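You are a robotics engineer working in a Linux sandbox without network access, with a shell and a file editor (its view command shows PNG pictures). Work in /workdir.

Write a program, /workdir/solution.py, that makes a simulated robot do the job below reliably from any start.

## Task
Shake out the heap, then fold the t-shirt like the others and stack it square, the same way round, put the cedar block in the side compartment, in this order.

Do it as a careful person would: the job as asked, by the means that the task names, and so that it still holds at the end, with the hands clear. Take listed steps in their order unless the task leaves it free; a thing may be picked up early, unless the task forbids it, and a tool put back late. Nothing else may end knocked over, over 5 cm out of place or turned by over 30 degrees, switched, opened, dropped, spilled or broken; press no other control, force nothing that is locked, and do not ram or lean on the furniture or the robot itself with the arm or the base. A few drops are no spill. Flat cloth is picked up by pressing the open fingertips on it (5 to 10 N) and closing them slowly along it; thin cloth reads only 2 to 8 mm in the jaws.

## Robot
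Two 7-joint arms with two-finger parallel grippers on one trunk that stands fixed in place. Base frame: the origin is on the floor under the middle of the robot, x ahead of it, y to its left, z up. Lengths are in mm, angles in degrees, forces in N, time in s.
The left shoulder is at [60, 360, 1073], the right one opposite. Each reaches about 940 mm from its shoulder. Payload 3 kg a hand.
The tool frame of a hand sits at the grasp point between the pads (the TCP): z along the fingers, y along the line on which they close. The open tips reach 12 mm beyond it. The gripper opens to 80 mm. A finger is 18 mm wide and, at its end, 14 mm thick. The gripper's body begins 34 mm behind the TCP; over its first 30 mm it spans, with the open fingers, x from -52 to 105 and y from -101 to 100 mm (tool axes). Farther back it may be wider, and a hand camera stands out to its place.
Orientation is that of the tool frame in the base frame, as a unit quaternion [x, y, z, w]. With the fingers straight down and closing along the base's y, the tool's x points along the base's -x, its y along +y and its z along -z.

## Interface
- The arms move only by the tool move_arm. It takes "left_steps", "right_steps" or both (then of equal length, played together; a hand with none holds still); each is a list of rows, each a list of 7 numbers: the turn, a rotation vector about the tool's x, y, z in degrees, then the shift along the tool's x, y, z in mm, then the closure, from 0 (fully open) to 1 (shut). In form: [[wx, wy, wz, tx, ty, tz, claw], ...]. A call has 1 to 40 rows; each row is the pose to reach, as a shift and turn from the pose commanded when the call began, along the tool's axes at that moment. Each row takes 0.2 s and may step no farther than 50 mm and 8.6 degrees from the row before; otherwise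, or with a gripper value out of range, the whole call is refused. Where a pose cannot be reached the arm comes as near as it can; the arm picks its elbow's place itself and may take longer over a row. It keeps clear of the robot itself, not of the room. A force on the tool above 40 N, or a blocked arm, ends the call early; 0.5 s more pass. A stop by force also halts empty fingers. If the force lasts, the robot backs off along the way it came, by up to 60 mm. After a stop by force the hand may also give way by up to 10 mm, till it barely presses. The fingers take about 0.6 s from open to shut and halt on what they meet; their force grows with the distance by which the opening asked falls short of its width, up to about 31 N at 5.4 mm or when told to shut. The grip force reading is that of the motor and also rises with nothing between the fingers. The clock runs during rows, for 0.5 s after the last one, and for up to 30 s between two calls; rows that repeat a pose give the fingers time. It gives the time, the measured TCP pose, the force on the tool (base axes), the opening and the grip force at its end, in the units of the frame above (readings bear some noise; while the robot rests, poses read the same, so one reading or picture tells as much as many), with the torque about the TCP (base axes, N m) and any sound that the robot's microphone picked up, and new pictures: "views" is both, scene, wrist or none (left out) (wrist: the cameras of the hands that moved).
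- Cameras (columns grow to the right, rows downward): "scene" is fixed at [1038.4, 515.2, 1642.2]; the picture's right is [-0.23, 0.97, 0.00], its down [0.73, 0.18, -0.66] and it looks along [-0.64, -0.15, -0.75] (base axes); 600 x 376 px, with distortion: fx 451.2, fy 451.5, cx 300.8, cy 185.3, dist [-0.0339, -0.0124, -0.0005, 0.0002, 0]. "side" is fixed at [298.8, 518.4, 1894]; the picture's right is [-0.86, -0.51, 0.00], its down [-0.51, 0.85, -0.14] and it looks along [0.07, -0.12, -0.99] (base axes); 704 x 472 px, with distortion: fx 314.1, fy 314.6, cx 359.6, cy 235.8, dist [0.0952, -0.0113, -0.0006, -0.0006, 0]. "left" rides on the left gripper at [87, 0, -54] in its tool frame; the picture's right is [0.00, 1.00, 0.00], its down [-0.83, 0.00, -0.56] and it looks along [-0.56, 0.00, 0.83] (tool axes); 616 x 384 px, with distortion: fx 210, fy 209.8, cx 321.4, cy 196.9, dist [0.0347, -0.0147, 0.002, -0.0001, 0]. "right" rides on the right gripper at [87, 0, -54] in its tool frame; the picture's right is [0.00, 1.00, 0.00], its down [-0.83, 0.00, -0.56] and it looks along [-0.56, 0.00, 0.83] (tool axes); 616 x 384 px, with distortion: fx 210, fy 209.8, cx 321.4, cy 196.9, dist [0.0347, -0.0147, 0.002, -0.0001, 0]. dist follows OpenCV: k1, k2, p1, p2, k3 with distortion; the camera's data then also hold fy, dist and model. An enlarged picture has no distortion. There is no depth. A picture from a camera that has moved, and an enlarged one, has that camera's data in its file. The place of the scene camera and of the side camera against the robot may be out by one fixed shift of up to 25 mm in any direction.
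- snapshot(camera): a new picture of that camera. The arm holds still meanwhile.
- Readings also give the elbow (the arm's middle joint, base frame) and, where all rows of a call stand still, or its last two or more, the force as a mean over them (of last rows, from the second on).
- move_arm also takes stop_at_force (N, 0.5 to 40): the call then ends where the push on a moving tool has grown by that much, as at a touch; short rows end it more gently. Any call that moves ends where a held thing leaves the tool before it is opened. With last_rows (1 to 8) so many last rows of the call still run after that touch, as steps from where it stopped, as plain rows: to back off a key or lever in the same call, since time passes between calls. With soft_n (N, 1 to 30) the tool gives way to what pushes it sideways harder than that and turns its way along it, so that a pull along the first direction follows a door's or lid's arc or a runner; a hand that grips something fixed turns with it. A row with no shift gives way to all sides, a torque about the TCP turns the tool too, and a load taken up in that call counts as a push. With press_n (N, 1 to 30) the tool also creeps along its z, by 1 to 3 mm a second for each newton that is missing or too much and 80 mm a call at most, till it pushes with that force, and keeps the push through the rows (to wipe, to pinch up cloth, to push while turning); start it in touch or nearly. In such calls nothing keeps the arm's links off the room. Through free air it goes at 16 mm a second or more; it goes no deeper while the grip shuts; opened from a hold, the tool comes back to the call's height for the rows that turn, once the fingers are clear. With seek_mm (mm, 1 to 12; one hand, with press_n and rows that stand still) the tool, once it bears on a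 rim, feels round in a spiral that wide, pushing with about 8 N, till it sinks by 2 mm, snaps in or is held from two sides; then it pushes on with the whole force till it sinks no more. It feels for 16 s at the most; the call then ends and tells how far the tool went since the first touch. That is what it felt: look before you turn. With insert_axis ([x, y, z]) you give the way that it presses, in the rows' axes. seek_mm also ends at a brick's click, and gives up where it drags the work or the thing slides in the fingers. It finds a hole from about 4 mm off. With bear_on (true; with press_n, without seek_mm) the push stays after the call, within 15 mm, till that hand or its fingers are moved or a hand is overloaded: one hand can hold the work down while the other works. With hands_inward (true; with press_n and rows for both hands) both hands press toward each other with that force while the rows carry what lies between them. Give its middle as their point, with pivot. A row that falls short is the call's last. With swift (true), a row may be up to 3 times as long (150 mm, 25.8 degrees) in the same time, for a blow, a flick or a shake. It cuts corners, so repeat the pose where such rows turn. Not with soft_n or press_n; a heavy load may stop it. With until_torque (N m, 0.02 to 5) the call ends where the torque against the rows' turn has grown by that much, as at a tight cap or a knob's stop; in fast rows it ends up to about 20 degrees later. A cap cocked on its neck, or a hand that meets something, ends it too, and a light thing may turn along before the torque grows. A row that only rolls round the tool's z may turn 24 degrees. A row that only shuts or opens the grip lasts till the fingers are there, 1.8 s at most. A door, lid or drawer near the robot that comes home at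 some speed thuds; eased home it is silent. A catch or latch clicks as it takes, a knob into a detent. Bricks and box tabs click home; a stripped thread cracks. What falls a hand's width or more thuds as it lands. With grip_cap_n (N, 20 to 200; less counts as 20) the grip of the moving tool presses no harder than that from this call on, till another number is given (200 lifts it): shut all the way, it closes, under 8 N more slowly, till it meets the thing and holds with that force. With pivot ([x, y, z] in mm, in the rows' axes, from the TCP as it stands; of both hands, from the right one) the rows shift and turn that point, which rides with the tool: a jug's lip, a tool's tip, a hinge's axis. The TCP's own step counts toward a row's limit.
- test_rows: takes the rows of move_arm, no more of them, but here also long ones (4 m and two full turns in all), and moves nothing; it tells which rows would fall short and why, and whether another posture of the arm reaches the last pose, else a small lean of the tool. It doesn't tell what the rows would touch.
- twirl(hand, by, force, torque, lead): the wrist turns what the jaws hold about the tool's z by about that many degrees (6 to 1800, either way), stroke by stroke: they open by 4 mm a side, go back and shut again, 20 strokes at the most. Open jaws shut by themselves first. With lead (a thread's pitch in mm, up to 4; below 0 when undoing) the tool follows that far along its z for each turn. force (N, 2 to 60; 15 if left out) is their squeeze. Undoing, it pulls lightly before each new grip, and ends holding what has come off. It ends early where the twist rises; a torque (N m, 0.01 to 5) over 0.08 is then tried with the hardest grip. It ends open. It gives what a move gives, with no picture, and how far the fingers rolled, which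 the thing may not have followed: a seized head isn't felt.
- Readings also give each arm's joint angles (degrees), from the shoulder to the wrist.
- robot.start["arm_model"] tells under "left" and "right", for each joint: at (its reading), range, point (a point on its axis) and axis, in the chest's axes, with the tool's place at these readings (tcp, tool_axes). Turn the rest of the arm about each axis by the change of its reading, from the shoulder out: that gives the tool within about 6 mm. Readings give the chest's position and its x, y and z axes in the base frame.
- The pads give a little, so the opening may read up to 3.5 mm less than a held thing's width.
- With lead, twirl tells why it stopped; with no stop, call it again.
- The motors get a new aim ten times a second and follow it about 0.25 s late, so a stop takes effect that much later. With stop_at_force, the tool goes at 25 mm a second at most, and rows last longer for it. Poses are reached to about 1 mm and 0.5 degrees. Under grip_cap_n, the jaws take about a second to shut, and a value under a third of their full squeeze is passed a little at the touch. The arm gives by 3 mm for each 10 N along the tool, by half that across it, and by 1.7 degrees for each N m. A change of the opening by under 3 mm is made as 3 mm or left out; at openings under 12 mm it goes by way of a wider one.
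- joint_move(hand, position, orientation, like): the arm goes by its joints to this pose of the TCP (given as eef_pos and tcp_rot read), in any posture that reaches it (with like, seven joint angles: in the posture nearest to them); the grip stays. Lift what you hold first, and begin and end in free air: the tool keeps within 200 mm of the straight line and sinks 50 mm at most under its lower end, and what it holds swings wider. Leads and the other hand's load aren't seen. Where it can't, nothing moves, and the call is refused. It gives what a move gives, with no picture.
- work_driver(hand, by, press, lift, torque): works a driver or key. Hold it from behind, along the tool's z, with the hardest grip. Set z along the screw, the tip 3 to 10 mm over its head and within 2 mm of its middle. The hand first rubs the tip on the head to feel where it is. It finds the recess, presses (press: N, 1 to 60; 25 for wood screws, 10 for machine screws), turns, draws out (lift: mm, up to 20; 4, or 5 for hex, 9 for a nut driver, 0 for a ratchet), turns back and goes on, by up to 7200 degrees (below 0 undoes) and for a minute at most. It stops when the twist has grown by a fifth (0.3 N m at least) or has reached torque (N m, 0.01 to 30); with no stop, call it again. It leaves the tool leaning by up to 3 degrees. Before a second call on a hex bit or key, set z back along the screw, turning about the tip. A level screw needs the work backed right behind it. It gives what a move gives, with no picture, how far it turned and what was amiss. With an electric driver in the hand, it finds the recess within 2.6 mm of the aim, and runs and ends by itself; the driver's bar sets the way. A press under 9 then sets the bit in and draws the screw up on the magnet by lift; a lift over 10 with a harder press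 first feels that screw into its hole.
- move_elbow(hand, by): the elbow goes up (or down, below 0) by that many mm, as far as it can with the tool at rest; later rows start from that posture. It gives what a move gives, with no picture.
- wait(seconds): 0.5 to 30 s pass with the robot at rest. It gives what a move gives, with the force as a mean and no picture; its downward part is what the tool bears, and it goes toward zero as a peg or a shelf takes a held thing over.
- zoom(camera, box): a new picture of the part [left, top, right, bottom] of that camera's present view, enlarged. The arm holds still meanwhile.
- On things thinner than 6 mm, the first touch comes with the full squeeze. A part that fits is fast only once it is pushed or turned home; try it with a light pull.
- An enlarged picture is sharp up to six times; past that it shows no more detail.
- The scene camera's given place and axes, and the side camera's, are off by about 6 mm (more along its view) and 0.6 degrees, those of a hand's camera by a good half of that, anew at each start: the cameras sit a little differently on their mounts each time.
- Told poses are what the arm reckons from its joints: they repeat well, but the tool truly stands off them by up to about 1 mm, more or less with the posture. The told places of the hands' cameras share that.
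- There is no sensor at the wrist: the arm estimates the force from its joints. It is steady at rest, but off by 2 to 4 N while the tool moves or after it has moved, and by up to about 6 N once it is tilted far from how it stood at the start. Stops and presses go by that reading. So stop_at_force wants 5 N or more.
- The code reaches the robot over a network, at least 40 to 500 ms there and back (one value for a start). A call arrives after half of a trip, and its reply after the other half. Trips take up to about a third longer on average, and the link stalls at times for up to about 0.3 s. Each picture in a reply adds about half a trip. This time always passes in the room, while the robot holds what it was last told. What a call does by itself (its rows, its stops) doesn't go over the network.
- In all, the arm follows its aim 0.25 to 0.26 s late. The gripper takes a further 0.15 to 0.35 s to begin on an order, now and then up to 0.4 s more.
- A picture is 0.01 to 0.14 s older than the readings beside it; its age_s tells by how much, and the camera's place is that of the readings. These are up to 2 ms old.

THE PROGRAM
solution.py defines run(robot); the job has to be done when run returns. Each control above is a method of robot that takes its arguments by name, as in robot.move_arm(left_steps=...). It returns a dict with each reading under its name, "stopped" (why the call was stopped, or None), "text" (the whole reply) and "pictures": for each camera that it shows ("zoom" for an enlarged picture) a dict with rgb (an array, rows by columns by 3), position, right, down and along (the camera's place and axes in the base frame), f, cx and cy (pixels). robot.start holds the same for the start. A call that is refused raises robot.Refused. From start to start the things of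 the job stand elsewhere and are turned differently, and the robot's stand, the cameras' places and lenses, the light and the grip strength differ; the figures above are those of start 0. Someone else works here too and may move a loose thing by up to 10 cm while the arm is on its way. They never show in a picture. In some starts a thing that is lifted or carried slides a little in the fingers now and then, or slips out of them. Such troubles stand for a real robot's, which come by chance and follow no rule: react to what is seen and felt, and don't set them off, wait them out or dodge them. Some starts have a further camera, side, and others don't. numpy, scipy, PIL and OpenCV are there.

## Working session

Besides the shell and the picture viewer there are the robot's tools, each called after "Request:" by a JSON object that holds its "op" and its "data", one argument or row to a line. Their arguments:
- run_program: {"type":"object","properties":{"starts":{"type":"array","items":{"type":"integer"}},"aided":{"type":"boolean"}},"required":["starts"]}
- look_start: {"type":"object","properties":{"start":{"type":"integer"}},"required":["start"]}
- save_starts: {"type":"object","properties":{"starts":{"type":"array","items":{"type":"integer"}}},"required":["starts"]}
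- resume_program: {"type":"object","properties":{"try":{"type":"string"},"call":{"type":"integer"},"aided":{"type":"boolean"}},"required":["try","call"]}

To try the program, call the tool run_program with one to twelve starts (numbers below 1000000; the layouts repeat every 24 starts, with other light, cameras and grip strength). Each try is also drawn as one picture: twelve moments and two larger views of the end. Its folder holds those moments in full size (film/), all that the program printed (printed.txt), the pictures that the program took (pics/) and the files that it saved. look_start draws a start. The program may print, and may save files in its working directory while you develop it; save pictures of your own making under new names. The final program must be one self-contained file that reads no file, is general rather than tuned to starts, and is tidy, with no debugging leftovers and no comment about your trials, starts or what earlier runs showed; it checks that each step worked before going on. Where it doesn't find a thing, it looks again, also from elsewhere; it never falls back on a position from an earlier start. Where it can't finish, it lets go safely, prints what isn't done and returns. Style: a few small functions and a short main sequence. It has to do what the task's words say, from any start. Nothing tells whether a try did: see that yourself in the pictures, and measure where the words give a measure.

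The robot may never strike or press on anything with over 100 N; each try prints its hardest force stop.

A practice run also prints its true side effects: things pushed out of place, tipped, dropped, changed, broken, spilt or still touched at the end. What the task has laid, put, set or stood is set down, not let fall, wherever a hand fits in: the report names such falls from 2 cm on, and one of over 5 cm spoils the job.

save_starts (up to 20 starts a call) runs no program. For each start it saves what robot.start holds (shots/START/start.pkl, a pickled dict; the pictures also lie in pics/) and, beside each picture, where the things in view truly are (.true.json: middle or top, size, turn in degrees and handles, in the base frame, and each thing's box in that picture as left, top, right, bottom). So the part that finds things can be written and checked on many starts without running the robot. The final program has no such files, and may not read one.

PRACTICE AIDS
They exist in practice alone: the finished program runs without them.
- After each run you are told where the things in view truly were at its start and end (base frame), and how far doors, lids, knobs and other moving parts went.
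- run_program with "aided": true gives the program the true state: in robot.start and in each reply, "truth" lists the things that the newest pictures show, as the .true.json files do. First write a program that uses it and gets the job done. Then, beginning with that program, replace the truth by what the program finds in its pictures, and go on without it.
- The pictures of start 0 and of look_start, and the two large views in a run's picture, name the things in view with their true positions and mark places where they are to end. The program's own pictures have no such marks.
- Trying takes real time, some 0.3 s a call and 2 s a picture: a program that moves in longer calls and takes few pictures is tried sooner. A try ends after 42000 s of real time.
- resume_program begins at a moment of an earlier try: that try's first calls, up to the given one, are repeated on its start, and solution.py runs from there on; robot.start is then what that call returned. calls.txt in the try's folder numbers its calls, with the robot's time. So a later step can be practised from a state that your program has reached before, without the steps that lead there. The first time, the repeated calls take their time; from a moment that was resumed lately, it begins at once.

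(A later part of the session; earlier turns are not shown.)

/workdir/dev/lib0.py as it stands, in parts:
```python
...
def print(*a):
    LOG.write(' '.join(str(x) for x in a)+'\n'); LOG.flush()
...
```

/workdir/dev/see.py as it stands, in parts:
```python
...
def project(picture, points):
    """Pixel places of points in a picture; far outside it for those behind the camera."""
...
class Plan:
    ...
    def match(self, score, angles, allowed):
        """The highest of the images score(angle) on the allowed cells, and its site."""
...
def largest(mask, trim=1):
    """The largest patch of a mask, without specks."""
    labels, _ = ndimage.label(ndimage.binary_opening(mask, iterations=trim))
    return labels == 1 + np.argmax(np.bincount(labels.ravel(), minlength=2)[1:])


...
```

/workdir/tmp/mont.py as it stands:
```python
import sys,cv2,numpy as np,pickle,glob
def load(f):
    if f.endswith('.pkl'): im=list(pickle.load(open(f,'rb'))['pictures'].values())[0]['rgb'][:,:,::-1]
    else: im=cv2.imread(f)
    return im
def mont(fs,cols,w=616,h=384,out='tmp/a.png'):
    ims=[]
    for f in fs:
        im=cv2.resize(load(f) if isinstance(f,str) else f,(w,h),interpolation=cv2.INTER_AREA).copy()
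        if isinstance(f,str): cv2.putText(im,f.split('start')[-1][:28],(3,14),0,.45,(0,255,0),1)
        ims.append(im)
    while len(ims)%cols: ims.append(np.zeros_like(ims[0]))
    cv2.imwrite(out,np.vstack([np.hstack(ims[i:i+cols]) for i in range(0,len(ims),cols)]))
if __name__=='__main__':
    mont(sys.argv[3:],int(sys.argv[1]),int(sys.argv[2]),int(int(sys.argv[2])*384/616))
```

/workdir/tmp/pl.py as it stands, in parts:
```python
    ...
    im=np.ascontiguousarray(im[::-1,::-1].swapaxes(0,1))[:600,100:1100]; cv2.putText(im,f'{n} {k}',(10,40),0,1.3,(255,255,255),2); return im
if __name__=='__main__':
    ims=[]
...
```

View /workdir/tmp/a.png

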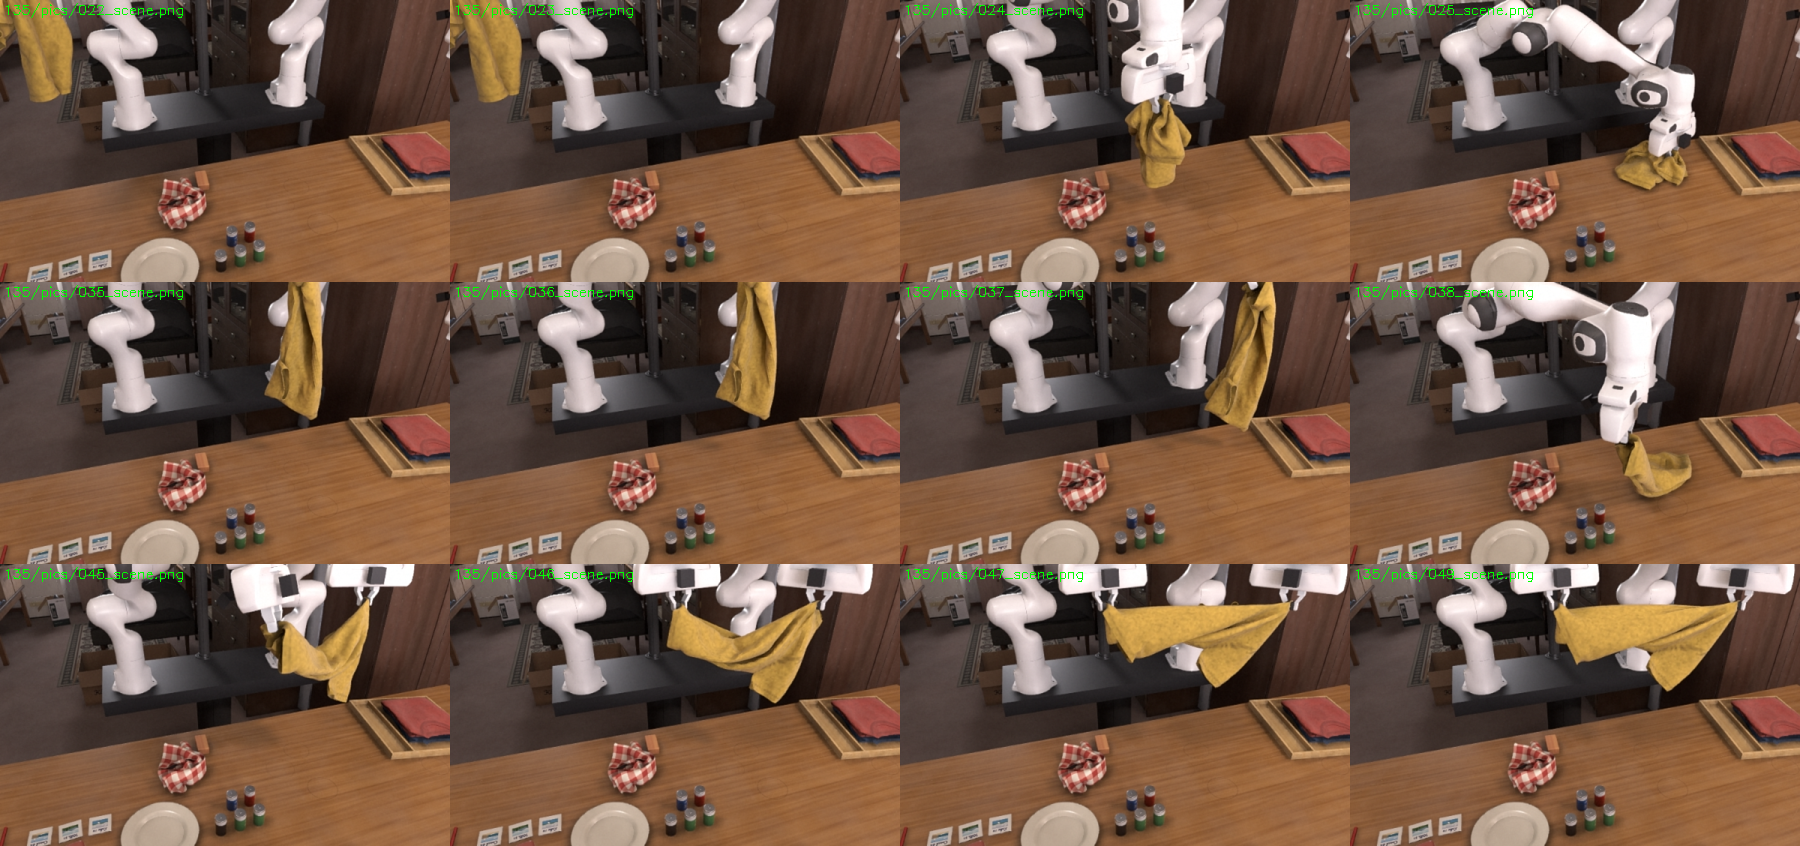

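```bash
cd /workdir && for n in 124 126 131 130 139; do echo == $n; sed -n '/^strip/,/^stack/p' runs/016_start$n/log.txt | tail -22 | grep -v 'move_arm None' | cut -c1-200; done; python3 - <<'E'
import sys,glob,re; sys.path.insert(0,'tmp')
import cv2,numpy as np,json
from lib import *
ims=[]
for n in (124,126,131,139):
    fs=sorted(glob.glob(f'runs/016_start{n}/pics/*_scene.png'))
    L=open(f'runs/016_start{n}/log.txt').read().split('\n')
    # index of scene pictures in order
    sc=[i for i,l in enumerate(L) if 'move_arm None' in l or re.match(r'  #\d+ move_arm None',l)]
    st=[i for i,l in enumerate(L) if l.startswith('stack')][0]
    k=len([i for i in sc if i<st])
    print(n,len(fs),len(sc),k,[f[-13:-10] for f in fs])
E
```

```text
== 124
  #91 zoom left [[549, 49, 682], [551, -50, 725], [757, 114, 789], [790, 58, 791]] [858 116 782] 0.44 805.0
tray 0.125 [ 623.9  362.6 -123.2]
  #92 t=213.8 (5322) joint_move L[629 117 936] F[0 1 4] o79.7 j[ 15  18   7 119  14  35 -59] 
  #93 t=215.3 (5327) 1 L[629 117 936] F[0 0 2] o67.6 j[ 15  18   7 119  15  35 -60] 
  #94 t=218.1 (5338) joint_move R[688 -41 936] F[1 1 1] o79.9 j[ 15  35  11  89   9  55 -92] 
  #95 t=219.5 (5343) 1 R[688 -42 937] F[2 2 1] o68.0 j[ 15  35  11  89  10  56 -91] 
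  #96 t=221.3 (5384) 4 L[640  87 810] F[1 0 1] o67.6 j[ 17  35   8 113  14  23 -60] R[678 -12 810] F[1 1 0] o68.0 j[ 18  48  12  89   8  43 -91] 
  #97 t=227.9 (5654) 12 L[641  84 798] F[ 0 -1  4] o5.9 j[ 17  37   8 112  14  22 -59] R[680 -11 799] F[0 2 3] o11.6 j[ 18  49  11  88   8  42 -90] stopped in row 10 (right hand): the held thing left 
  #98 t=229.4 (5702) 4 L[640  85 879] F[1 1 0] o4.3 j[ 16  27   9 117  14  24 -58] R[680 -12 878] F[1 1 0] o6.0 j[ 16  40  13  91   8  46 -90] 
  #99 t=231.6 (5786) 7 L[ 641   86 1076] F[0 0 0] o4.3 j[ 15  10   8 109  11  48 -53] R[ 680  -12 1077] F[1 1 1] o6.0 j[ 14  28  15  82   8  67 -86] 
  #100 t=236.8 (6284) 22 L[ 763  374 1070] F[ 0 -1  1] o4.3 j[  -8   33    5   72    9   81 -128] R[ 710  286 1071] F[2 1 0] o5.3 j[ 43  57   4  50   2  23 -15] 
  #101 t=240.3 (6368) 14 L[592 480 858] F[2 0 3] o4.3 j[ -16   22    1  122   14   44 -149] R[536 390 857] F[3 2 0] o5.3 j[58 70 -1 50  1 24  2] 
  #102 t=246.2 (6511) 1 L[592 480 858] F[1 0 1] o24.4 j[ -16   22    1  122   14   44 -149] R[536 390 856] F[1 2 0] o24.4 j[58 70 -1 50  1 24  2] 
  #103 t=248.2 (6542) 4 L[595 489 986] F[-1  0  0] o79.9 j[ -16   10    0  118   11   61 -146] R[523 368 979] F[2 2 0] o79.9 j[59 50 -2 68  4 26  0] 
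  #104 t=251.4 (6552) 9 R[ 676 -397 1183] F[0 0 0] o79.9 j[ 11  27 -21  64   7 108  -8] 
  #105 t=255.7 (6565) joint_move L[ 697  396 1082] F[-2  0  3] o79.9 j[ -2  32  -2  69   1 100   0] 
  #106 zoom left [[751, 421, 831], [666, 363, 844], [666, 393, 839], [699, 360, 832]] [726 322 828] 0.29 869.0
stack [-114.  115.  -95.  108.] 229 204 -1 fill 0.91 [[-89, -92, -89, -93, -91], [99, 95, 98, 103, 103]]
== 126
  #90 zoom left [[467, 110, 781], [494, 36, 782], [752, 245, 781], [794, 181, 785]] [850 237 782] 0.53 806.0
tray 0.138 [ 486.   438.6 -113.6]
  #91 t=210.9 (5503) joint_move L[612 237 936] F[-1  3 -1] o79.6 j[ -3  11  14 129  16  34 -69] 
  #92 t=212.2 (5506) 1 L[612 237 936] F[-1  3 -1] o55.6 j[ -3  11  14 129  16  34 -69] 
  #93 t=214.9 (5513) joint_move R[685  69 936] F[ 2 -1  1] o80.0 j[ 25  45   9  72   8  61 -86] 
  #94 t=216.3 (5518) 1 R[686  69 936] F[1 2 0] o56.1 j[ 25  46   9  71   8  62 -86] 
  #95 t=217.8 (5531) 4 L[625 207 810] F[ 0  2 -2] o55.6 j[  1  30  14 125  15  19 -68] R[672  98 810] F[0 1 0] o56.1 j[ 28  58  10  69   7  52 -85] 
  #96 t=221.5 (5631) 10 L[628 204 798] F[0 0 2] o7.6 j[  1  32  13 124  14  17 -67] R[672 102 798] F[1 1 2] o7.6 j[ 28  60  10  68   7  50 -85] stopped in row 8 (left hand): the held thing left the to
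  #97 t=222.9 (5693) 4 L[628 205 879] F[-1  2 -2] o6.1 j[ -1  21  15 127  15  23 -67] R[673 101 879] F[ 0  0 -2] o4.8 j[ 27  50  11  74   7  51 -84] 
  #98 t=225.2 (5928) 7 L[ 627  205 1077] F[-1  2 -2] o6.1 j[ -2   1  15 120  15  48 -62] R[ 672  101 1076] F[ 3  0 -1] o4.8 j[ 26  40  13  62   6  73 -80] 
  #99 t=229.7 (6230) 18 L[ 622  476 1072] F[-1  3 -2] o5.2 j[ -17    8    2  108   12   70 -131] R[ 580  371 1072] F[ 3  0 -1] o4.8 j[ 52  54   4  52   1  34 -16] 
  #100 t=233.2 (6317) 14 L[436 552 856] F[-2  1  0] o5.2 j[ -24    6   -5  147   16   36 -154] R[393 445 858] F[ 2  0 -1] o4.8 j[68 68  0 50  1 36 -1] 
  #101 t=238.9 (6459) 1 L[436 552 856] F[-2  2 -1] o24.4 j[ -24    6   -5  147   16   36 -154] R[392 445 857] F[ 0  1 -2] o23.7 j[68 68  0 50  1 36 -1] 
  #102 t=240.8 (6482) 4 L[437 562 985] F[-2  3 -1] o79.8 j[ -25  -10   -6  142    9   56 -148] R[386 427 982] F[ 2  0 -2] o79.6 j[68 51  0 62  0 41 -1] 
  #103 t=243.7 (6490) 10 R[ 675 -399 1178] F[ 1  1 -1] o79.6 j[ 16  28 -29  65  10 107 -10] 
  #104 t=248.0 (6501) joint_move L[ 552  482 1082] F[ 2  2 -3] o79.8 j[-18   6   4 107   0  88   0] 
  #105 zoom left [[584, 505, 836], [547, 410, 838], [548, 449, 831], [562, 447, 848]] [599 422 827] 0.31 865.0
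stack [-111.  118. -103.  111.] 228 214 1 fill 0.89 [[-93, -96, -97, -98, -101], [95, 94, 99, 106, 105]]
== 131
  #91 zoom left [[503, -227, 787], [643, -311, 782], [681, 17, 781], [755, -6, 786]] [739  85 782] 0.53 813.0
tray 0.137 [ 584.2  354.7 -120.5]
  #92 t=213.9 (5405) 6 L[587 -78 936] F[ 0  0 -1] o68.0 j[ 34  27   6 106 -12  35  28] 
  #93 t=218.7 (5427) joint_move R[ 746 -140  937] F[ 2 -2 -1] o79.9 j[   8   48   12   66    0   78 -142] 
  #94 t=220.0 (5433) 1 R[ 745 -140  936] F[ 2 -3 -1] o68.0 j[   8   47   12   67    0   78 -142] 
  #95 t=222.2 (5457) 4 L[612 -88 833] F[ 0 -1 -1] o68.0 j[ 36  41   4  99 -14  27  29] R[ 715 -128  810] F[ 1 -3  0] o68.0 j[ -10   59   38   77  -26   66 -129]  left hand out of reach, approached as 
  #96 t=223.0 (5496) 1 L[617 -89 810] F[ 0 -1  1] o68.0 j[ 36  44   3  97 -15  26  29] R[ 716 -128  810] F[ 1 -3  1] o68.0 j[ -10   60   38   77  -26   66 -129] 
  #97 t=231.9 (5888) 12 L[619 -91 798] F[ 3 -3 10] o7.6 j[ 36  46   3  95 -15  26  30] R[ 716 -129  798] F[ 2 -4  8] o8.6 j[ -10   60   38   77  -27   64 -129] 
  #98 t=233.4 (6068) 4 L[619 -90 879] F[ 1 -2  0] o7.2 j[ 35  36   4 101 -14  27  29] R[ 713 -127  873] F[ 2 -3  1] o7.9 j[ -13   52   41   82  -24   66 -129] 
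  #99 t=235.6 (6260) 7 L[ 617  -91 1075] F[ 2 -2  0] o7.2 j[34 21  7 94 -9 49 24] R[ 717 -130 1076] F[ 3 -5 -2] o7.6 j[ -12   42   45   67  -18   88 -130] 
  #100 t=242.3 (6416) 30 L[ 722  375 1072] F[-1 -1 -1] o7.2 j[ -10   23    6   86   10   75 -124] R[ 672  280 1069] F[ 2 -4 -1] o7.6 j[ 34  56  23  48 -19  44 -11] 
  #101 t=246.0 (6524) 14 L[543 470 858] F[ 1 -1  0] o7.2 j[ -18   15    3  133   14   40 -144] R[494 373 857] F[ 1 -3  1] o7.6 j[ 48  67  20  53 -24  43   5] 
  #102 t=251.7 (6656) 1 L[544 469 857] F[0 0 0] o24.1 j[ -18   15    3  133   14   39 -144] R[494 373 857] F[ 2 -2 -1] o23.8 j[ 48  67  20  52 -24  44   5] 
  #103 t=253.6 (6681) 4 L[546 479 986] F[0 0 0] o79.9 j[ -19    2    2  129   11   57 -141] R[486 360 984] F[ 2 -3  0] o79.9 j[ 46  52  23  61 -21  50   5] 
  #104 t=256.5 (6689) joint_move R[ 677 -397 1181] F[ 1 -3  2] o79.9 j[  0  26  -4  64   0 108  -4] 
  #105 t=260.6 (6700) joint_move L[ 654  385 1082] F[ 0  0 -1] o79.9 j[-1 22 -2 84  0 95  0] 
  #106 zoom left [[690, 416, 833], [645, 331, 836], [652, 366, 840], [621, 342, 851]] [685 352 828] 0.28 869.0
stack [-111.  128. -100.  104.] 238 203 2 fill 0.86 [[-97, -95, -97, -96, -94], [87, 90, 100, 101, 100]]
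== 130
  #91 t=213.6 (5276) 5 L[ 686  368 1146] F[ 3  0 -2] o79.6 j[  0  30  -1  62   0 109   0] 
  #92 zoom left [[551, 14, 706], [536, -111, 761], [753, 127, 781], [816, 72, 796]] [849 140 782] 0.47 813.0
tray 0.128 [ 626.3  367.6 -125. ]
  #93 t=216.7 (5289) 6 L[631 130 936] F[1 0 0] o67.6 j[  5  18  16 120   8  33 -50] 
  #94 t=220.6 (5302) joint_move R[714 -34 936] F[ 1  0 -1] o80.0 j[ 15  42  11  78   8  62 -97] 
  #95 t=222.1 (5308) 1 R[715 -35 937] F[ 0  1 -1] o68.0 j[ 16  41  11  79   8  61 -97] 
  #96 t=223.8 (5336) 4 L[646 100 810] F[ 1  0 -1] o67.6 j[ 10  36  13 114   4  20 -47] R[700  -6 810] F[0 0 0] o68.0 j[ 19  52  10  79   8  50 -97] 
  #97 t=234.3 (5762) 12 L[650  95 798] F[0 0 0] o6.4 j[ 10  38  13 112   4  20 -47] R[699  -2 799] F[2 1 2] o12.2 j[ 19  54  10  78   7  49 -97] stopped in row 10 (right hand): the held thing left the
  #98 t=235.8 (5845) 4 L[649  97 878] F[ 0 -2 -2] o5.4 j[  8  28  16 117   6  24 -47] R[700  -3 878] F[ 1  1 -1] o7.2 j[ 18  44  11  83   8  50 -96] 
  #99 t=238.1 (6076) 7 L[ 648   98 1076] F[ 1  0 -1] o5.4 j[  5  10  18 110   8  47 -46] R[ 700   -4 1076] F[ 1  0 -1] o7.2 j[ 16  33  13  72   8  72 -92] 
  #100 t=243.7 (6349) 23 L[ 766  377 1073] F[ 1  0 -2] o5.2 j[ -14   35   15   69    3   82 -126] R[ 704  285 1072] F[6 0 1] o7.0 j[ 44  56   1  51   4  26 -14] 
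  #101 t=248.1 (6453) 14 L[599 488 856] F[ 0 -1 -2] o5.2 j[ -27   24   12  121    6   44 -144] R[536 396 856] F[4 1 2] o7.0 j[60 72 -3 50  5 21 -1] 
  #102 t=254.0 (6605) 1 L[599 488 855] F[ 0  0 -2] o24.4 j[ -27   24   12  121    6   44 -144] R[536 396 855] F[3 1 2] o24.0 j[60 72 -3 50  5 21 -1] 
  #103 t=256.1 (6638) 4 L[603 496 985] F[ 2 -1 -2] o79.6 j[ -29   12   12  116    7   61 -144] R[521 374 976] F[5 0 0] o79.8 j[60 51 -4 70  4 22 -1] 
  #104 t=259.6 (6648) 10 R[ 676 -398 1180] F[0 1 0] o79.8 j[ 14  27 -25  65   8 107  -9] 
  #105 t=264.1 (6658) joint_move L[ 698  400 1081] F[ 2  0 -2] o79.6 j[ -3  32  -1  68   0 100   0] 
  #106 zoom left [[743, 404, 836], [644, 327, 829], [663, 371, 841], [688, 358, 831]] [710 338 828] 0.27 870.0
stack [-115.  114. -104.  109.] 220 215 -5 fill 0.85 [[-89, -84, -93, -102, -92], [92, 98, 98, 102, 107]]
== 139
  #91 t=188.8 (4879) 4 L[ 569  404 1144] F[ 1 -1  1] o80.0 j[ 2  5 -7 99  1 98 -1] 
  #92 zoom left [[470, 26, 782], [514, -43, 782], [747, 188, 781], [795, 140, 785]] [832 229 782] 0.55 803.0
tray 0.116 [ 508.4  405.3 -116.3]
  #93 t=191.5 (4887) 6 L[607 171 936] F[-3  0  0] o68.0 j[ 12  12   6 128  14  30 -50] 
  #94 t=194.4 (4893) joint_move R[697  35 936] F[ 1 -1  2] o79.6 j[ 22  46  11  71   7  65 -97] 
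  #95 t=195.7 (4897) 1 R[697  34 936] F[ 1 -1  0] o67.6 j[ 22  46  11  71   7  65 -97] 
  #96 t=197.2 (4910) 4 L[624 143 810] F[-2  2  0] o68.0 j[ 13  31   8 122  16  16 -52] R[679  60 811] F[ 1 -1  0] o67.6 j[ 25  56  10  72   7  53 -98] 
  #97 t=207.3 (5262) 12 L[628 139 798] F[0 0 8] o5.8 j[ 13  33   8 121  15  15 -52] R[678  65 797] F[-1 -2  8] o3.8 j[ 25  58  10  71   7  53 -98] 
  #98 t=208.7 (5359) 4 L[627 141 875] F[ 0  0 -1] o5.7 j[ 12  23   9 125  15  19 -51] R[677  64 875] F[ 0  2 -1] o3.8 j[ 24  48  11  77   8  54 -97] 
  #99 t=210.8 (5502) 7 L[ 626  140 1077] F[-1  3 -2] o5.7 j[ 12   3   8 118  11  45 -43] R[ 679   63 1076] F[ 0  0 -1] o3.8 j[ 23  39  13  64   6  76 -93] 
  #100 t=216.5 (5684) 21 L[ 642  426 1070] F[-1 -2 -1] o5.7 j[ -37   10   29  107    8   69 -126] R[ 603  343 1072] F[ 0 -1  0] o3.8 j[ 51  52   2  53   3  37 -16] 
  #101 t=220.1 (5960) 14 L[459 512 857] F[-1  0  1] o5.7 j[ -45    7   22  146   12   35 -148] R[421 428 857] F[-2 -1  0] o3.8 j[66 68 -2 48  2 40 -2] 
  #102 t=221.3 (6104) 1 L[459 512 856] F[-1  0  1] o23.7 j[ -45    7   22  146   12   35 -148] R[421 427 857] F[-1 -1  1] o23.7 j[66 68 -2 48  2 40 -1] 
  #103 t=223.2 (6210) 4 L[461 520 986] F[-1  0 -1] o80.0 j[ -44   -9   19  141   15   57 -149] R[415 412 983] F[0 3 0] o80.0 j[66 52 -1 60  1 45 -2] 
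  #104 t=226.0 (6221) 10 R[ 677 -398 1184] F[-1 -1  0] o80.0 j[ 17  28 -30  63  11 109 -10] 
  #105 t=230.3 (6244) joint_move L[ 577  444 1082] F[-2  0  0] o80.0 j[-10   9   1 103   0  89   0] 
  #106 zoom left [[603, 462, 836], [550, 397, 828], [543, 344, 828], [573, 388, 836]] [629 397 826] 0.33 864.0
stack [-106.  126. -121.  115.] 227 237 5 fill 0.81 [[-73, -91, -105, -114, -114], [101, 97, 104, 112, 104]]
124 28 27 25 ['000', '022', '023', '024', '025', '035', '036', '037', '038', '045', '046', '049', '050', '060', '061', '064', '065', '079', '080', '083', '084', '099', '111', '112', '113', '114', '127', '142']
126 28 27 25 ['000', '022', '023', '024', '025', '035', '036', '037', '038', '046', '047', '050', '051', '061', '062', '065', '066', '081', '082', '085', '086', '099', '111', '112', '113', '114', '127', '142']
131 31 30 25 ['000', '022', '023', '024', '025', '036', '037', '038', '039', '046', '047', '050', '051', '060', '061', '064', '065', '079', '080', '083', '084', '098', '111', '112', '113', '114', '127', '143', '159', '174', '189']
139 28 27 25 ['000', '022', '023', '024', '025', '035', '036', '037', '038', '045', '046', '049', '050', '059', '060', '063', '064', '079', '080', '083', '084', '099', '111', '112', '113', '114', '127', '142']
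```

```bash
cd /workdir && cat > tmp/sc.py <<'E'
# crops of scene pictures round a 3-D point
from lib import *
import json
def load(f):
    j=json.load(open(f[:-4]+'.json')); j={k:(np.array(v) if isinstance(v,list) else v) for k,v in j.items()}; j['rgb']=cv2.imread(f)[...,::-1]; return j
def crop(f,c=None,half=70,w=360):
    p=load(f)
    if c is None:
        r,g,b=np.moveaxis(np.float32(p['rgb'])+6,-1,0); m=largest((np.log(g*g/r/b)>.28)&(r>=g)&(r>40),1); q=np.argwhere(m); u=(q.min(0)+q.max(0))[::-1]/2 if len(q) else (300,188)
    else: u=project(p,c)
    M=np.float32([[w/2/half,0,w/2-u[0]*w/2/half],[0,w/2/half,w/2-u[1]*w/2/half]])
    im=cv2.warpAffine(np.ascontiguousarray(p['rgb'][...,::-1]),M,(w,w),flags=cv2.INTER_CUBIC); cv2.putText(im,f.split('start')[1][:3]+'/'+os.path.basename(f)[:3],(3,14),0,.5,(0,255,0),1); return im
if __name__=='__main__':
    run=sys.argv[1]; ims=[]
    for n in sys.argv[2:]:
        L=open(f'runs/{run}_start{n}/log.txt').read().split('\n'); fs=sorted(glob.glob(f'runs/{run}_start{n}/pics/*_scene.png'))[1:]
        sc=[i for i,l in enumerate(L) if re.match(r'  #\d+ move_arm None',l)]
        st=[i for i,l in enumerate(L) if l.startswith('stack')][-1]; k=len([i for i in sc if i<st])
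        ims+=[crop(f) for f in fs[k-4:k]]+[crop(f,half=55) for f in fs[k:k+1]]
    mont(ims,5,360,360)
E
python3 tmp/sc.py 016 124 126 131 139
```

```text
(no output)
```

View /workdir/tmp/a.png

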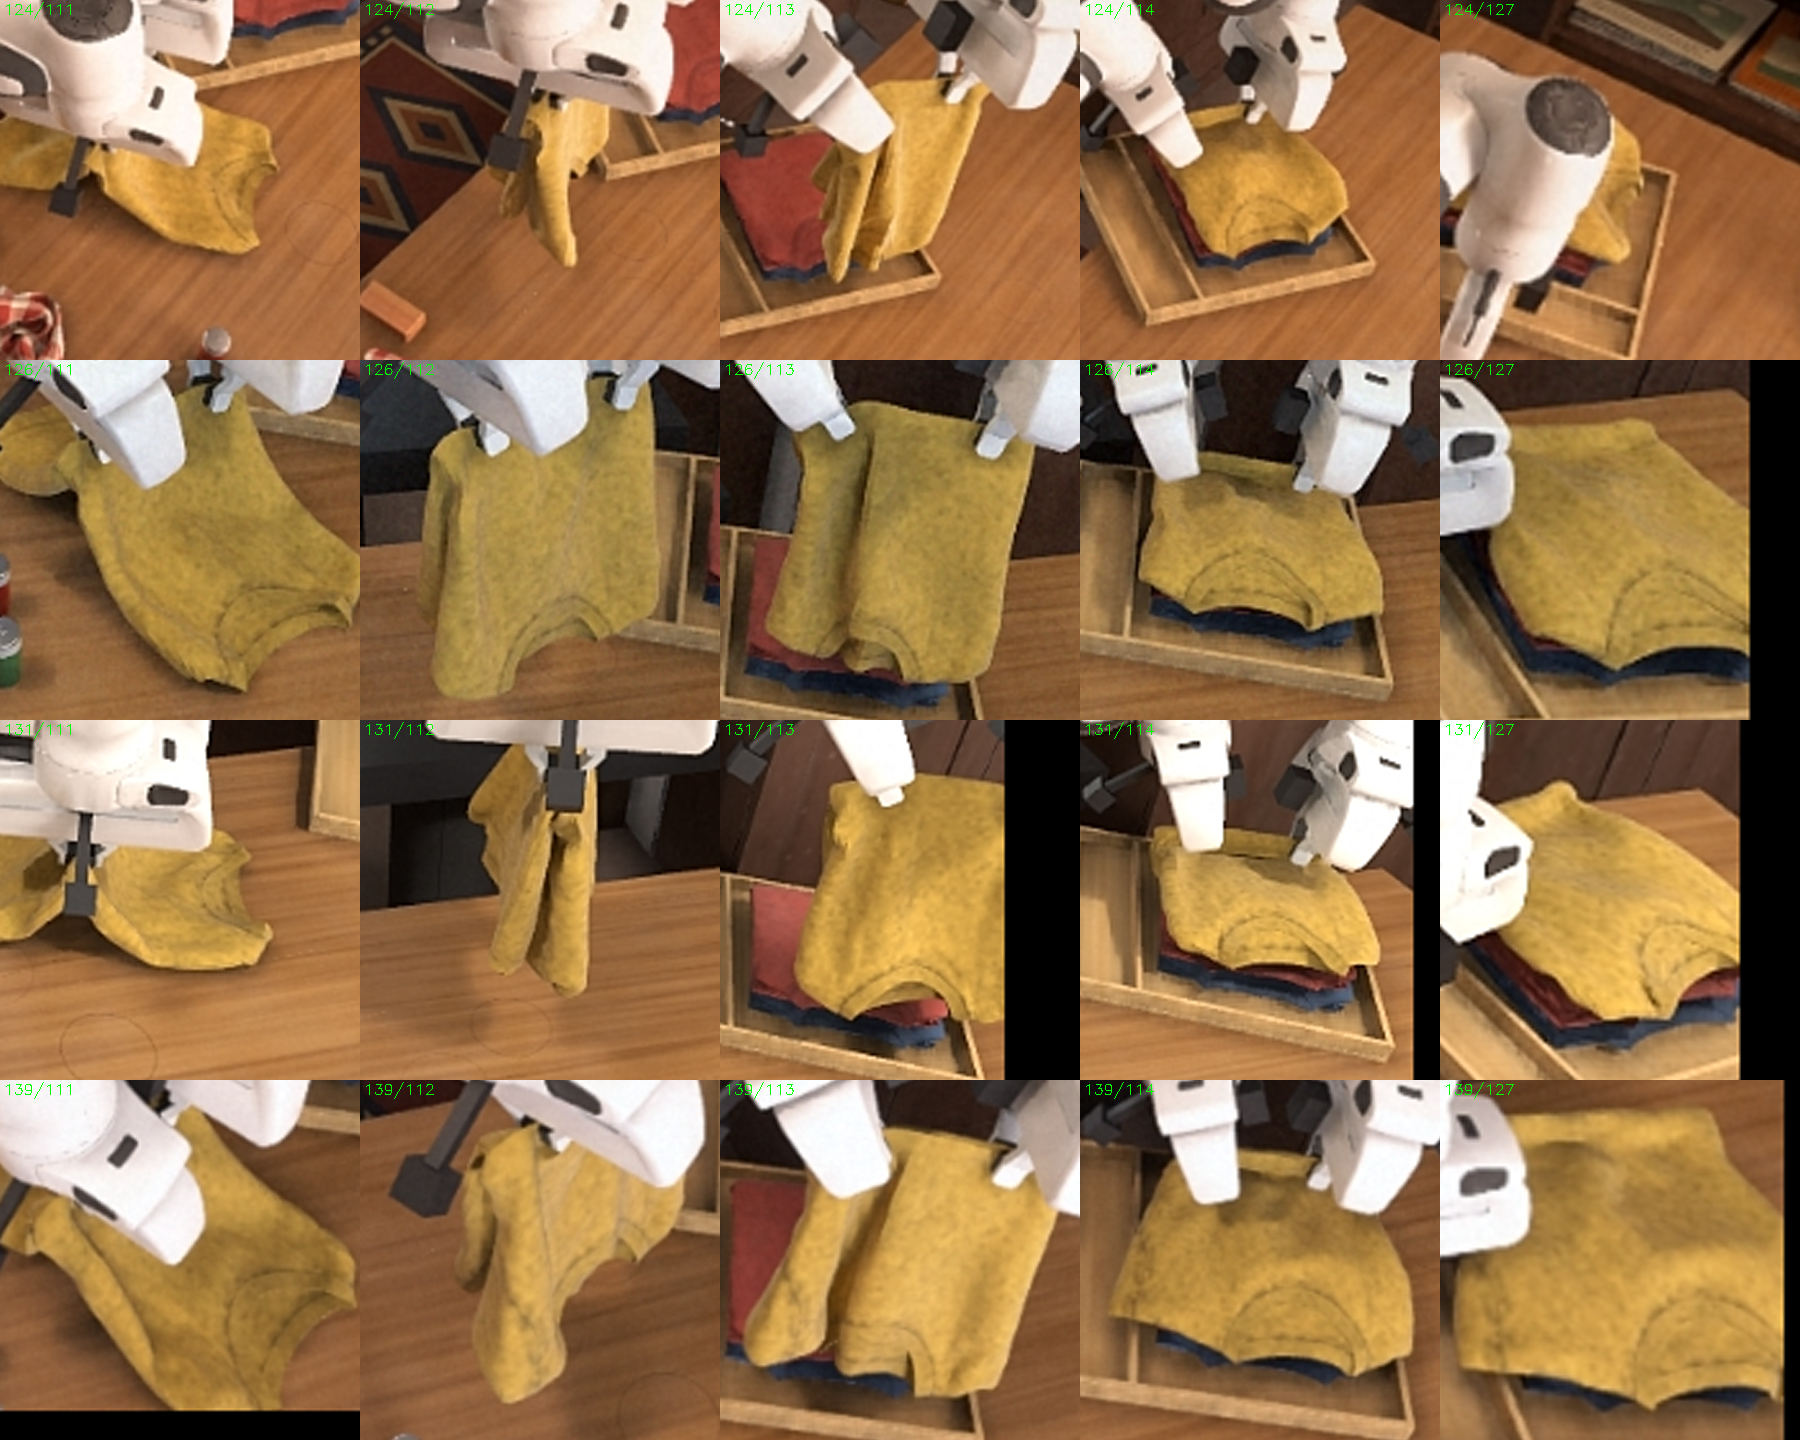

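```bash
cd /workdir && cat > tmp/fin.py <<'E'
from lib import *
run=sys.argv[1]
for d in sorted(glob.glob(f'runs/{run}_start*')):
    last={}
    for f in sorted(glob.glob(d+'/*.pkl')):
        for t in pickle.load(open(f,'rb')).get('truth') or []:
            if 't-shirt' in t['name']: last[t['name'],t.get('top_z',0)>815 if 'folded' in t['name'] else 0]=t
    if last['yellow t-shirt',0]['top_z']<830: continue
    print(d)
    for k,t in last.items(): print('  ',{a:b for a,b in t.items() if a not in('box','own_corners')})
E
python3 tmp/fin.py 016 | cut -c1-330
```

```text
runs/016_start121
   {'name': 'yellow t-shirt', 'centre': [580.0, 176.0, 816.0], 'corners': [[507.0, 325.0, 811.0], [610.0, -16.0, 977.0], [630.0, -10.0, 941.0], [627.0, 344.0, 785.0]], 'top_z': 992.0, 'lies_open': 0.31, 'neck': [547.0, 355.0, 816.0]}
   {'name': 'folded t-shirt', 'centre': [614.0, 597.0, 816.0], 'size': [189.0, 229.0, 21.0], 'yaw': -77.0, 'tilt': 0, 'foot_top_z': [806.0, 826.0]}
runs/016_start124
   {'name': 'yellow t-shirt', 'centre': [760.0, 607.0, 843.0], 'corners': [[649.0, 665.0, 838.0], [691.0, 494.0, 845.0], [901.0, 550.0, 831.0], [839.0, 722.0, 841.0]], 'top_z': 869.0, 'lies_open': 0.29, 'neck': [877.0, 620.0, 828.0]}
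   {'name': 'folded t-shirt', 'centre': [774.0, 609.0, 795.0], 'size': [189.0, 229.0, 21.0], 'yaw': -77.0, 'tilt': 0, 'foot_top_z': [785.0, 806.0]}
runs/016_start125
   {'name': 'yellow t-shirt', 'centre': [766.0, 69.0, 797.0], 'corners': [[567.0, 83.0, 785.0], [781.0, -101.0, 819.0], [901.0, 174.0, 794.0], [837.0, 252.0, 790.0]], 'top_z': 906.0, 'lies_open': 0.44, 'neck': [801.0, 225.0, 782.0]}
   {'name': 'folded t-shirt', 'centre': [773.0, 669.0, 795.0], 'size': [189.0, 229.0, 21.0], 'yaw': -80.0, 'tilt': 0, 'foot_top_z': [785.0, 806.0]}
runs/016_start126
   {'name': 'yellow t-shirt', 'centre': [622.0, 680.0, 842.0], 'corners': [[521.0, 590.0, 842.0], [717.0, 566.0, 837.0], [729.0, 778.0, 823.0], [532.0, 771.0, 849.0]], 'top_z': 865.0, 'lies_open': 0.31, 'neck': [736.0, 662.0, 826.0]}
   {'name': 'folded t-shirt', 'centre': [629.0, 683.0, 795.0], 'size': [189.0, 229.0, 21.0], 'yaw': -99.0, 'tilt': 0, 'foot_top_z': [785.0, 806.0]}
runs/016_start130
   {'name': 'yellow t-shirt', 'centre': [754.0, 587.0, 844.0], 'corners': [[653.0, 503.0, 838.0], [832.0, 484.0, 853.0], [867.0, 673.0, 843.0], [680.0, 685.0, 845.0]], 'top_z': 870.0, 'lies_open': 0.27, 'neck': [850.0, 557.0, 828.0]}
   {'name': 'folded t-shirt', 'centre': [768.0, 585.0, 795.0], 'size': [189.0, 229.0, 21.0], 'yaw': -101.0, 'tilt': 0, 'foot_top_z': [785.0, 806.0]}
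runs/016_start131
   {'name': 'yellow t-shirt', 'centre': [676.0, 359.0, 842.0], 'corners': [[565.0, 422.0, 851.0], [603.0, 246.0, 843.0], [796.0, 287.0, 833.0], [757.0, 467.0, 836.0]], 'top_z': 869.0, 'lies_open': 0.29, 'neck': [777.0, 387.0, 828.0]}
   {'name': 'folded t-shirt', 'centre': [686.0, 364.0, 795.0], 'size': [189.0, 229.0, 21.0], 'yaw': -85.0, 'tilt': 0, 'foot_top_z': [785.0, 806.0]}
runs/016_start139
   {'name': 'yellow t-shirt', 'centre': [614.0, 617.0, 838.0], 'corners': [[508.0, 555.0, 839.0], [662.0, 458.0, 807.0], [730.0, 703.0, 808.0], [539.0, 731.0, 845.0]], 'top_z': 864.0, 'lies_open': 0.34, 'neck': [732.0, 599.0, 825.0]}
   {'name': 'folded t-shirt', 'centre': [620.0, 614.0, 795.0], 'size': [189.0, 229.0, 21.0], 'yaw': -106.0, 'tilt': 0, 'foot_top_z': [785.0, 806.0]}
```

```bash
cd /workdir && sed -n '/^stack/,$p' runs/016_start131/log.txt | grep -v 'move_arm None\|zoom' | sed -n '12,75p' | cut -c1-170; echo; sed -n '/^stack/,$p' runs/016_start130/log.txt | grep -v 'move_arm None\|zoom' | tail -22| cut -c1-170
```

```text
  #116 t=275.1 (6809) 4 L[ 705  326 1153] F[ 0 -1 -1] o79.6 j[ 0 27  4 67 -1 99  1] 
tray 0.108 [690.4 327.9 276. ]
  #118 t=276.8 (6816) 1 L[ 708  371 1146] F[ 0 -1  0] o79.6 j[ -3  30   2  62  -1 102   0] 
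  #119 t=278.6 (6822) 2 R[ 620 -397 1042] F[ 2 -4  2] o79.9 j[ 0 17 -4 98  1 86 -1] 
block 0.43 [ 561. -392.    9.]
  #121 t=282.9 (6835) joint_move R[ 571 -453  930] F[ 3 -4  0] o79.9 j[-22  11   7 126  22  54  51] 
block 0.48 [ 564.  -390.5    9. ]
  #123 t=288.7 (6850) joint_move R[ 552 -330  930] F[ 1 -3  0] o79.9 j[ 23   4 -14 137 -30  43 -68] 
block 0.42 [ 564. -398.    9.]
  #125 t=292.3 (6864) 7 R[ 564 -395  819] F[ 2 -4  1] o79.9 j[   1   22   -7  130   34   38 -134] 
  #126 t=293.8 (6878) 1 R[ 564 -394  799] F[ 3 -1 -1] o79.9 j[   0   25   -6  130   36   36 -136] 
  #127 t=295.5 (6890) 1 R[ 564 -394  799] F[ 3 -1 -2] o69.1 j[   0   25   -6  130   36   36 -136] 
  #128 t=297.8 (6901) 16 R[ 595 -165  840] F[ 2 -4 -2] o9.4 j[  18   24    0  123   33   34 -108] stopped in row 7 (right hand): the held thing left the tool; the command
FAIL stopped in row 7 (right hand): the held thing left the tool; the commanded pose is now the measured one
  #129 t=299.5 (6906) 1 R[ 595 -165  840] F[ 2 -4 -2] o79.9 j[  18   24    0  123   33   34 -108] 
  #130 t=300.7 (6909) 3 R[ 594 -164  971] F[ 2 -4  0] o79.9 j[ 18  10  -2 123  25  48 -98] 
  #131 t=303.7 (6918) joint_move R[ 676 -399 1183] F[ 2 -1 -1] o79.9 j[  1  26  -6  64   1 108  -4] 
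  #132 t=305.9 (6926) 7 L[ 579 -152 1063] F[0 0 0] o79.6 j[ 32  39  20  64 -12  82   6] 
block 0.39 [ 573.8 -287.7   30. ]
  #134 t=309.4 (6937) joint_move L[ 529 -231 1078] F[ 1 -1 -1] o79.6 j[46 36  9 67 -6 71  3] 
block 0.4 [ 572.3 -289.2   30. ]
  #136 t=313.1 (6951) 2 L[ 548 -275  972] F[ 0 -1  0] o79.6 j[ 48  49   8  61 -11  61  -3] 
block 0.41 [ 570.8 -287.7   30. ]
  #138 t=319.1 (6969) joint_move L[ 534 -241  930] F[-1 -2  0] o79.6 j[  25   43   32   90  -36   35 -159] 
block 0.44 [ 576.8 -284.7   30. ]
  #140 t=322.1 (6978) 4 L[ 574 -287  820] F[ 0 -1  0] o79.6 j[  32   68   31   62  -36   41 -174] 
  #141 t=323.6 (6981) 1 L[ 573 -286  797] F[ 0 -2  0] o79.6 j[  33   70   31   60  -36   40 -175] 
  #142 t=325.3 (6986) 1 L[ 573 -286  797] F[ 0 -2  0] o69.8 j[  33   70   31   60  -36   40 -175] 
  #143 t=328.5 (6997) 27 L[602 -82 840] F[ 0 -1  1] o20.2 j[  21   43   22   95  -24   42 -122] stopped in row 12 (left hand): the held thing left the tool; the commanded
FAIL stopped in row 12 (left hand): the held thing left the tool; the commanded pose is now the measured one
  #144 t=330.0 (7000) 1 L[602 -82 840] F[ 0 -1  1] o79.9 j[  21   43   21   95  -24   42 -122] 
  #145 t=331.2 (7003) 3 L[602 -81 970] F[ 0 -2  0] o79.9 j[  18   32   26   93  -19   54 -125] 
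  #146 t=335.0 (7011) joint_move L[ 605  -84 1056] F[ 1  0 -1] o79.9 j[39 36  0 68  0 84  0] 
block 0.46 [ 595.6 -134.1   84. ]
  #148 t=338.1 (7021) 1 L[ 590 -128 1060] F[ 0  0 -1] o79.9 j[42 38  2 64 -1 84  1] 
block 0.54 [ 594.1 -137.1   84. ]
  #150 t=344.3 (7036) joint_move L[ 532 -131  931] F[ 0 -1  0] o79.9 j[  54   26   -7  109  -21   31 -121] 
block 0.55 [ 595.6 -129.6   84. ]
  #152 t=350.2 (7049) joint_move L[ 635 -122  942] F[-1 -1  0] o79.9 j[32 50  8 61  6 75 30] 
block 0.51 [ 597.1 -135.6   84. ]
  #154 t=353.2 (7058) 4 L[ 596 -133  820] F[0 0 0] o79.9 j[36 62  8 56  4 77 33] 
  #155 t=354.6 (7061) 1 L[ 596 -133  798] F[0 1 0] o79.9 j[36 64  7 56  4 75 33] 
  #156 t=356.4 (7066) 1 L[ 596 -133  799] F[0 1 0] o69.8 j[36 64  7 56  4 75 33] 
  #157 t=358.6 (7074) 15 L[613  -6 841] F[-1  0 -1] o0.0 j[27 45  8 85 -6 65  2] stopped in row 6 (left hand): the held thing left the tool; the commanded pose is now the
FAIL stopped in row 6 (left hand): the held thing left the tool; the commanded pose is now the measured one
  #158 t=360.2 (7078) 1 L[613  -6 841] F[-1  0  0] o79.6 j[27 45  8 85 -6 65  2] 
  #159 t=361.5 (7080) 3 L[614  -6 971] F[ 0 -1 -2] o79.6 j[27 35  9 81 -5 78  1] 
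  #160 t=362.7 (7083) 1 L[ 637  -21 1050] F[ 0 -1  0] o79.6 j[28 38  8 64 -5 91  2] 
block 0.5 [604.4 -70.4  78. ]
  #162 t=366.9 (7095) 1 L[ 617  -80 1053] F[ 0 -2  0] o79.6 j[32 41 10 60 -6 90  3] 
block 0.53 [604.4 -70.4  78. ]
  #164 t=373.7 (7114) joint_move L[544 -58 930] F[ 1 -3 -1] o79.6 j[  35   20    6  120  -29   25 -127] 
block 0.58 [605.9 -64.4  78. ]
  #166 t=379.5 (7136) joint_move L[650 -70 939] F[0 0 0] o79.6 j[31 50  5 61  4 81 22] 
block 0.53 [605.9 -70.4  78. ]
  #168 t=382.4 (7148) 4 L[606 -68 819] F[0 0 0] o79.6 j[33 54  5 70  3 72 23] 
  #169 t=383.8 (7152) 1 L[606 -67 799] F[ 0 -2  0] o79.6 j[33 56  5 70  3 71 23] 
  #170 t=385.6 (7157) 1 L[606 -67 799] F[ 0 -2 -1] o69.5 j[33 56  5 70  3 70 23] 
  #171 t=389.0 (7172) 14 L[643 207 831] F[ 0 -2  0] o69.5 j[ 15  33   4 108 -25  49 -48] 
  #172 t=391.1 (7186) 1 L[643 205 804] F[0 0 0] o69.5 j[ 15  36   4 108 -26  47 -47] stopped in row 1 (left hand): the force on the tool changed by as much as was asked; 
  #173 t=392.3 (7191) 1 L[643 206 804] F[ 0 -1  0] o79.9 j[ 15  36   4 108 -26  47 -47] 
  #174 t=393.7 (7198) 3 L[643 206 935] F[ 0  0 -1] o79.9 j[ 13  23   6 108 -22  60 -52] 
  #175 t=395.5 (7206) 6 L[ 703  190 1040] F[-1 -1  0] o79.9 j[ 15  40   0  62   0 100   0] 
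block 0.79 [642.8 202.4   3. ]

  #113 t=277.5 (6754) 11 L[736 406 802] F[-1  1 -4] o7.6 j[ -2  43   0  97 -19  39   3] 
  #114 t=279.0 (6769) 1 L[737 405 804] F[ 1  0 -2] o23.6 j[ -2  43   0  98 -20  39   4] 
  #115 t=281.1 (6777) 4 L[734 395 932] F[ 2 -1 -2] o80.0 j[ -1  30   1  99 -17  50   1] 
  #116 t=282.8 (6780) 4 L[ 724  541 1165] F[ 2  0 -2] o80.0 j[-14  32  -2  59   1  95   0] 
tray 0.114 [758.9 547.2 260.5]
  #118 t=286.2 (6791) 8 L[ 610 -124 1066] F[ 1  0 -1] o80.0 j[ 28  38  20  65 -13  79   6] 
block 0.51 [ 632. -139.    6.]
  #120 t=293.5 (6813) joint_move L[586 -99 930] F[2 0 0] o80.0 j[  13   31   30  108  -31   26 -160] 
block 0.56 [ 642.5 -142.     6. ]
  #122 t=299.2 (6830) joint_move L[ 606 -175  946] F[ 0 -1 -2] o80.0 j[ 50  49  -4  63 -12  69 -32] 
block 0.53 [ 635. -136.    6.]
  #124 t=303.0 (6841) 6 L[ 639 -139  819] F[ 1  1 -1] o80.0 j[ 32  52  10  82  10  35 -54] 
  #125 t=304.5 (6845) 1 L[ 639 -139  799] F[1 2 0] o80.0 j[ 32  54  10  81  10  33 -55] 
  #126 t=306.4 (6850) 1 L[ 639 -139  799] F[0 2 0] o69.2 j[ 32  54  10  81  10  33 -55] 
  #127 t=312.7 (6883) 28 L[683 443 828] F[ 0  0 -1] o69.0 j[ 40  45 -46 112  24  33  65] 
  #128 t=314.6 (6893) 1 L[682 442 812] F[ 0  0 -2] o69.0 j[ 39  47 -44 112  24  31  65] stopped in row 1 (left hand): the force on the tool changed by as much as was aske
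FAIL the block met something on its way down
  #129 t=315.8 (6899) 1 L[682 442 812] F[ 0  0 -2] o80.0 j[ 39  47 -44 112  24  31  65] 
  #130 t=317.1 (6903) 3 L[682 443 941] F[ 1  0 -2] o80.0 j[ 48  34 -56 113  15  43  67] 
  #131 t=319.7 (6911) joint_move L[ 732  450 1043] F[ 3 -2 -3] o80.0 j[-7 40 -1 62  0 97  0] 
block 0.74 [678.6 441.8 171. ]
  #133 t=323.7 (6925) 3 L[ 711  582 1162] F[ 1  0 -1] o80.0 j[-15  27  -5  66   2  88  -1] 
```

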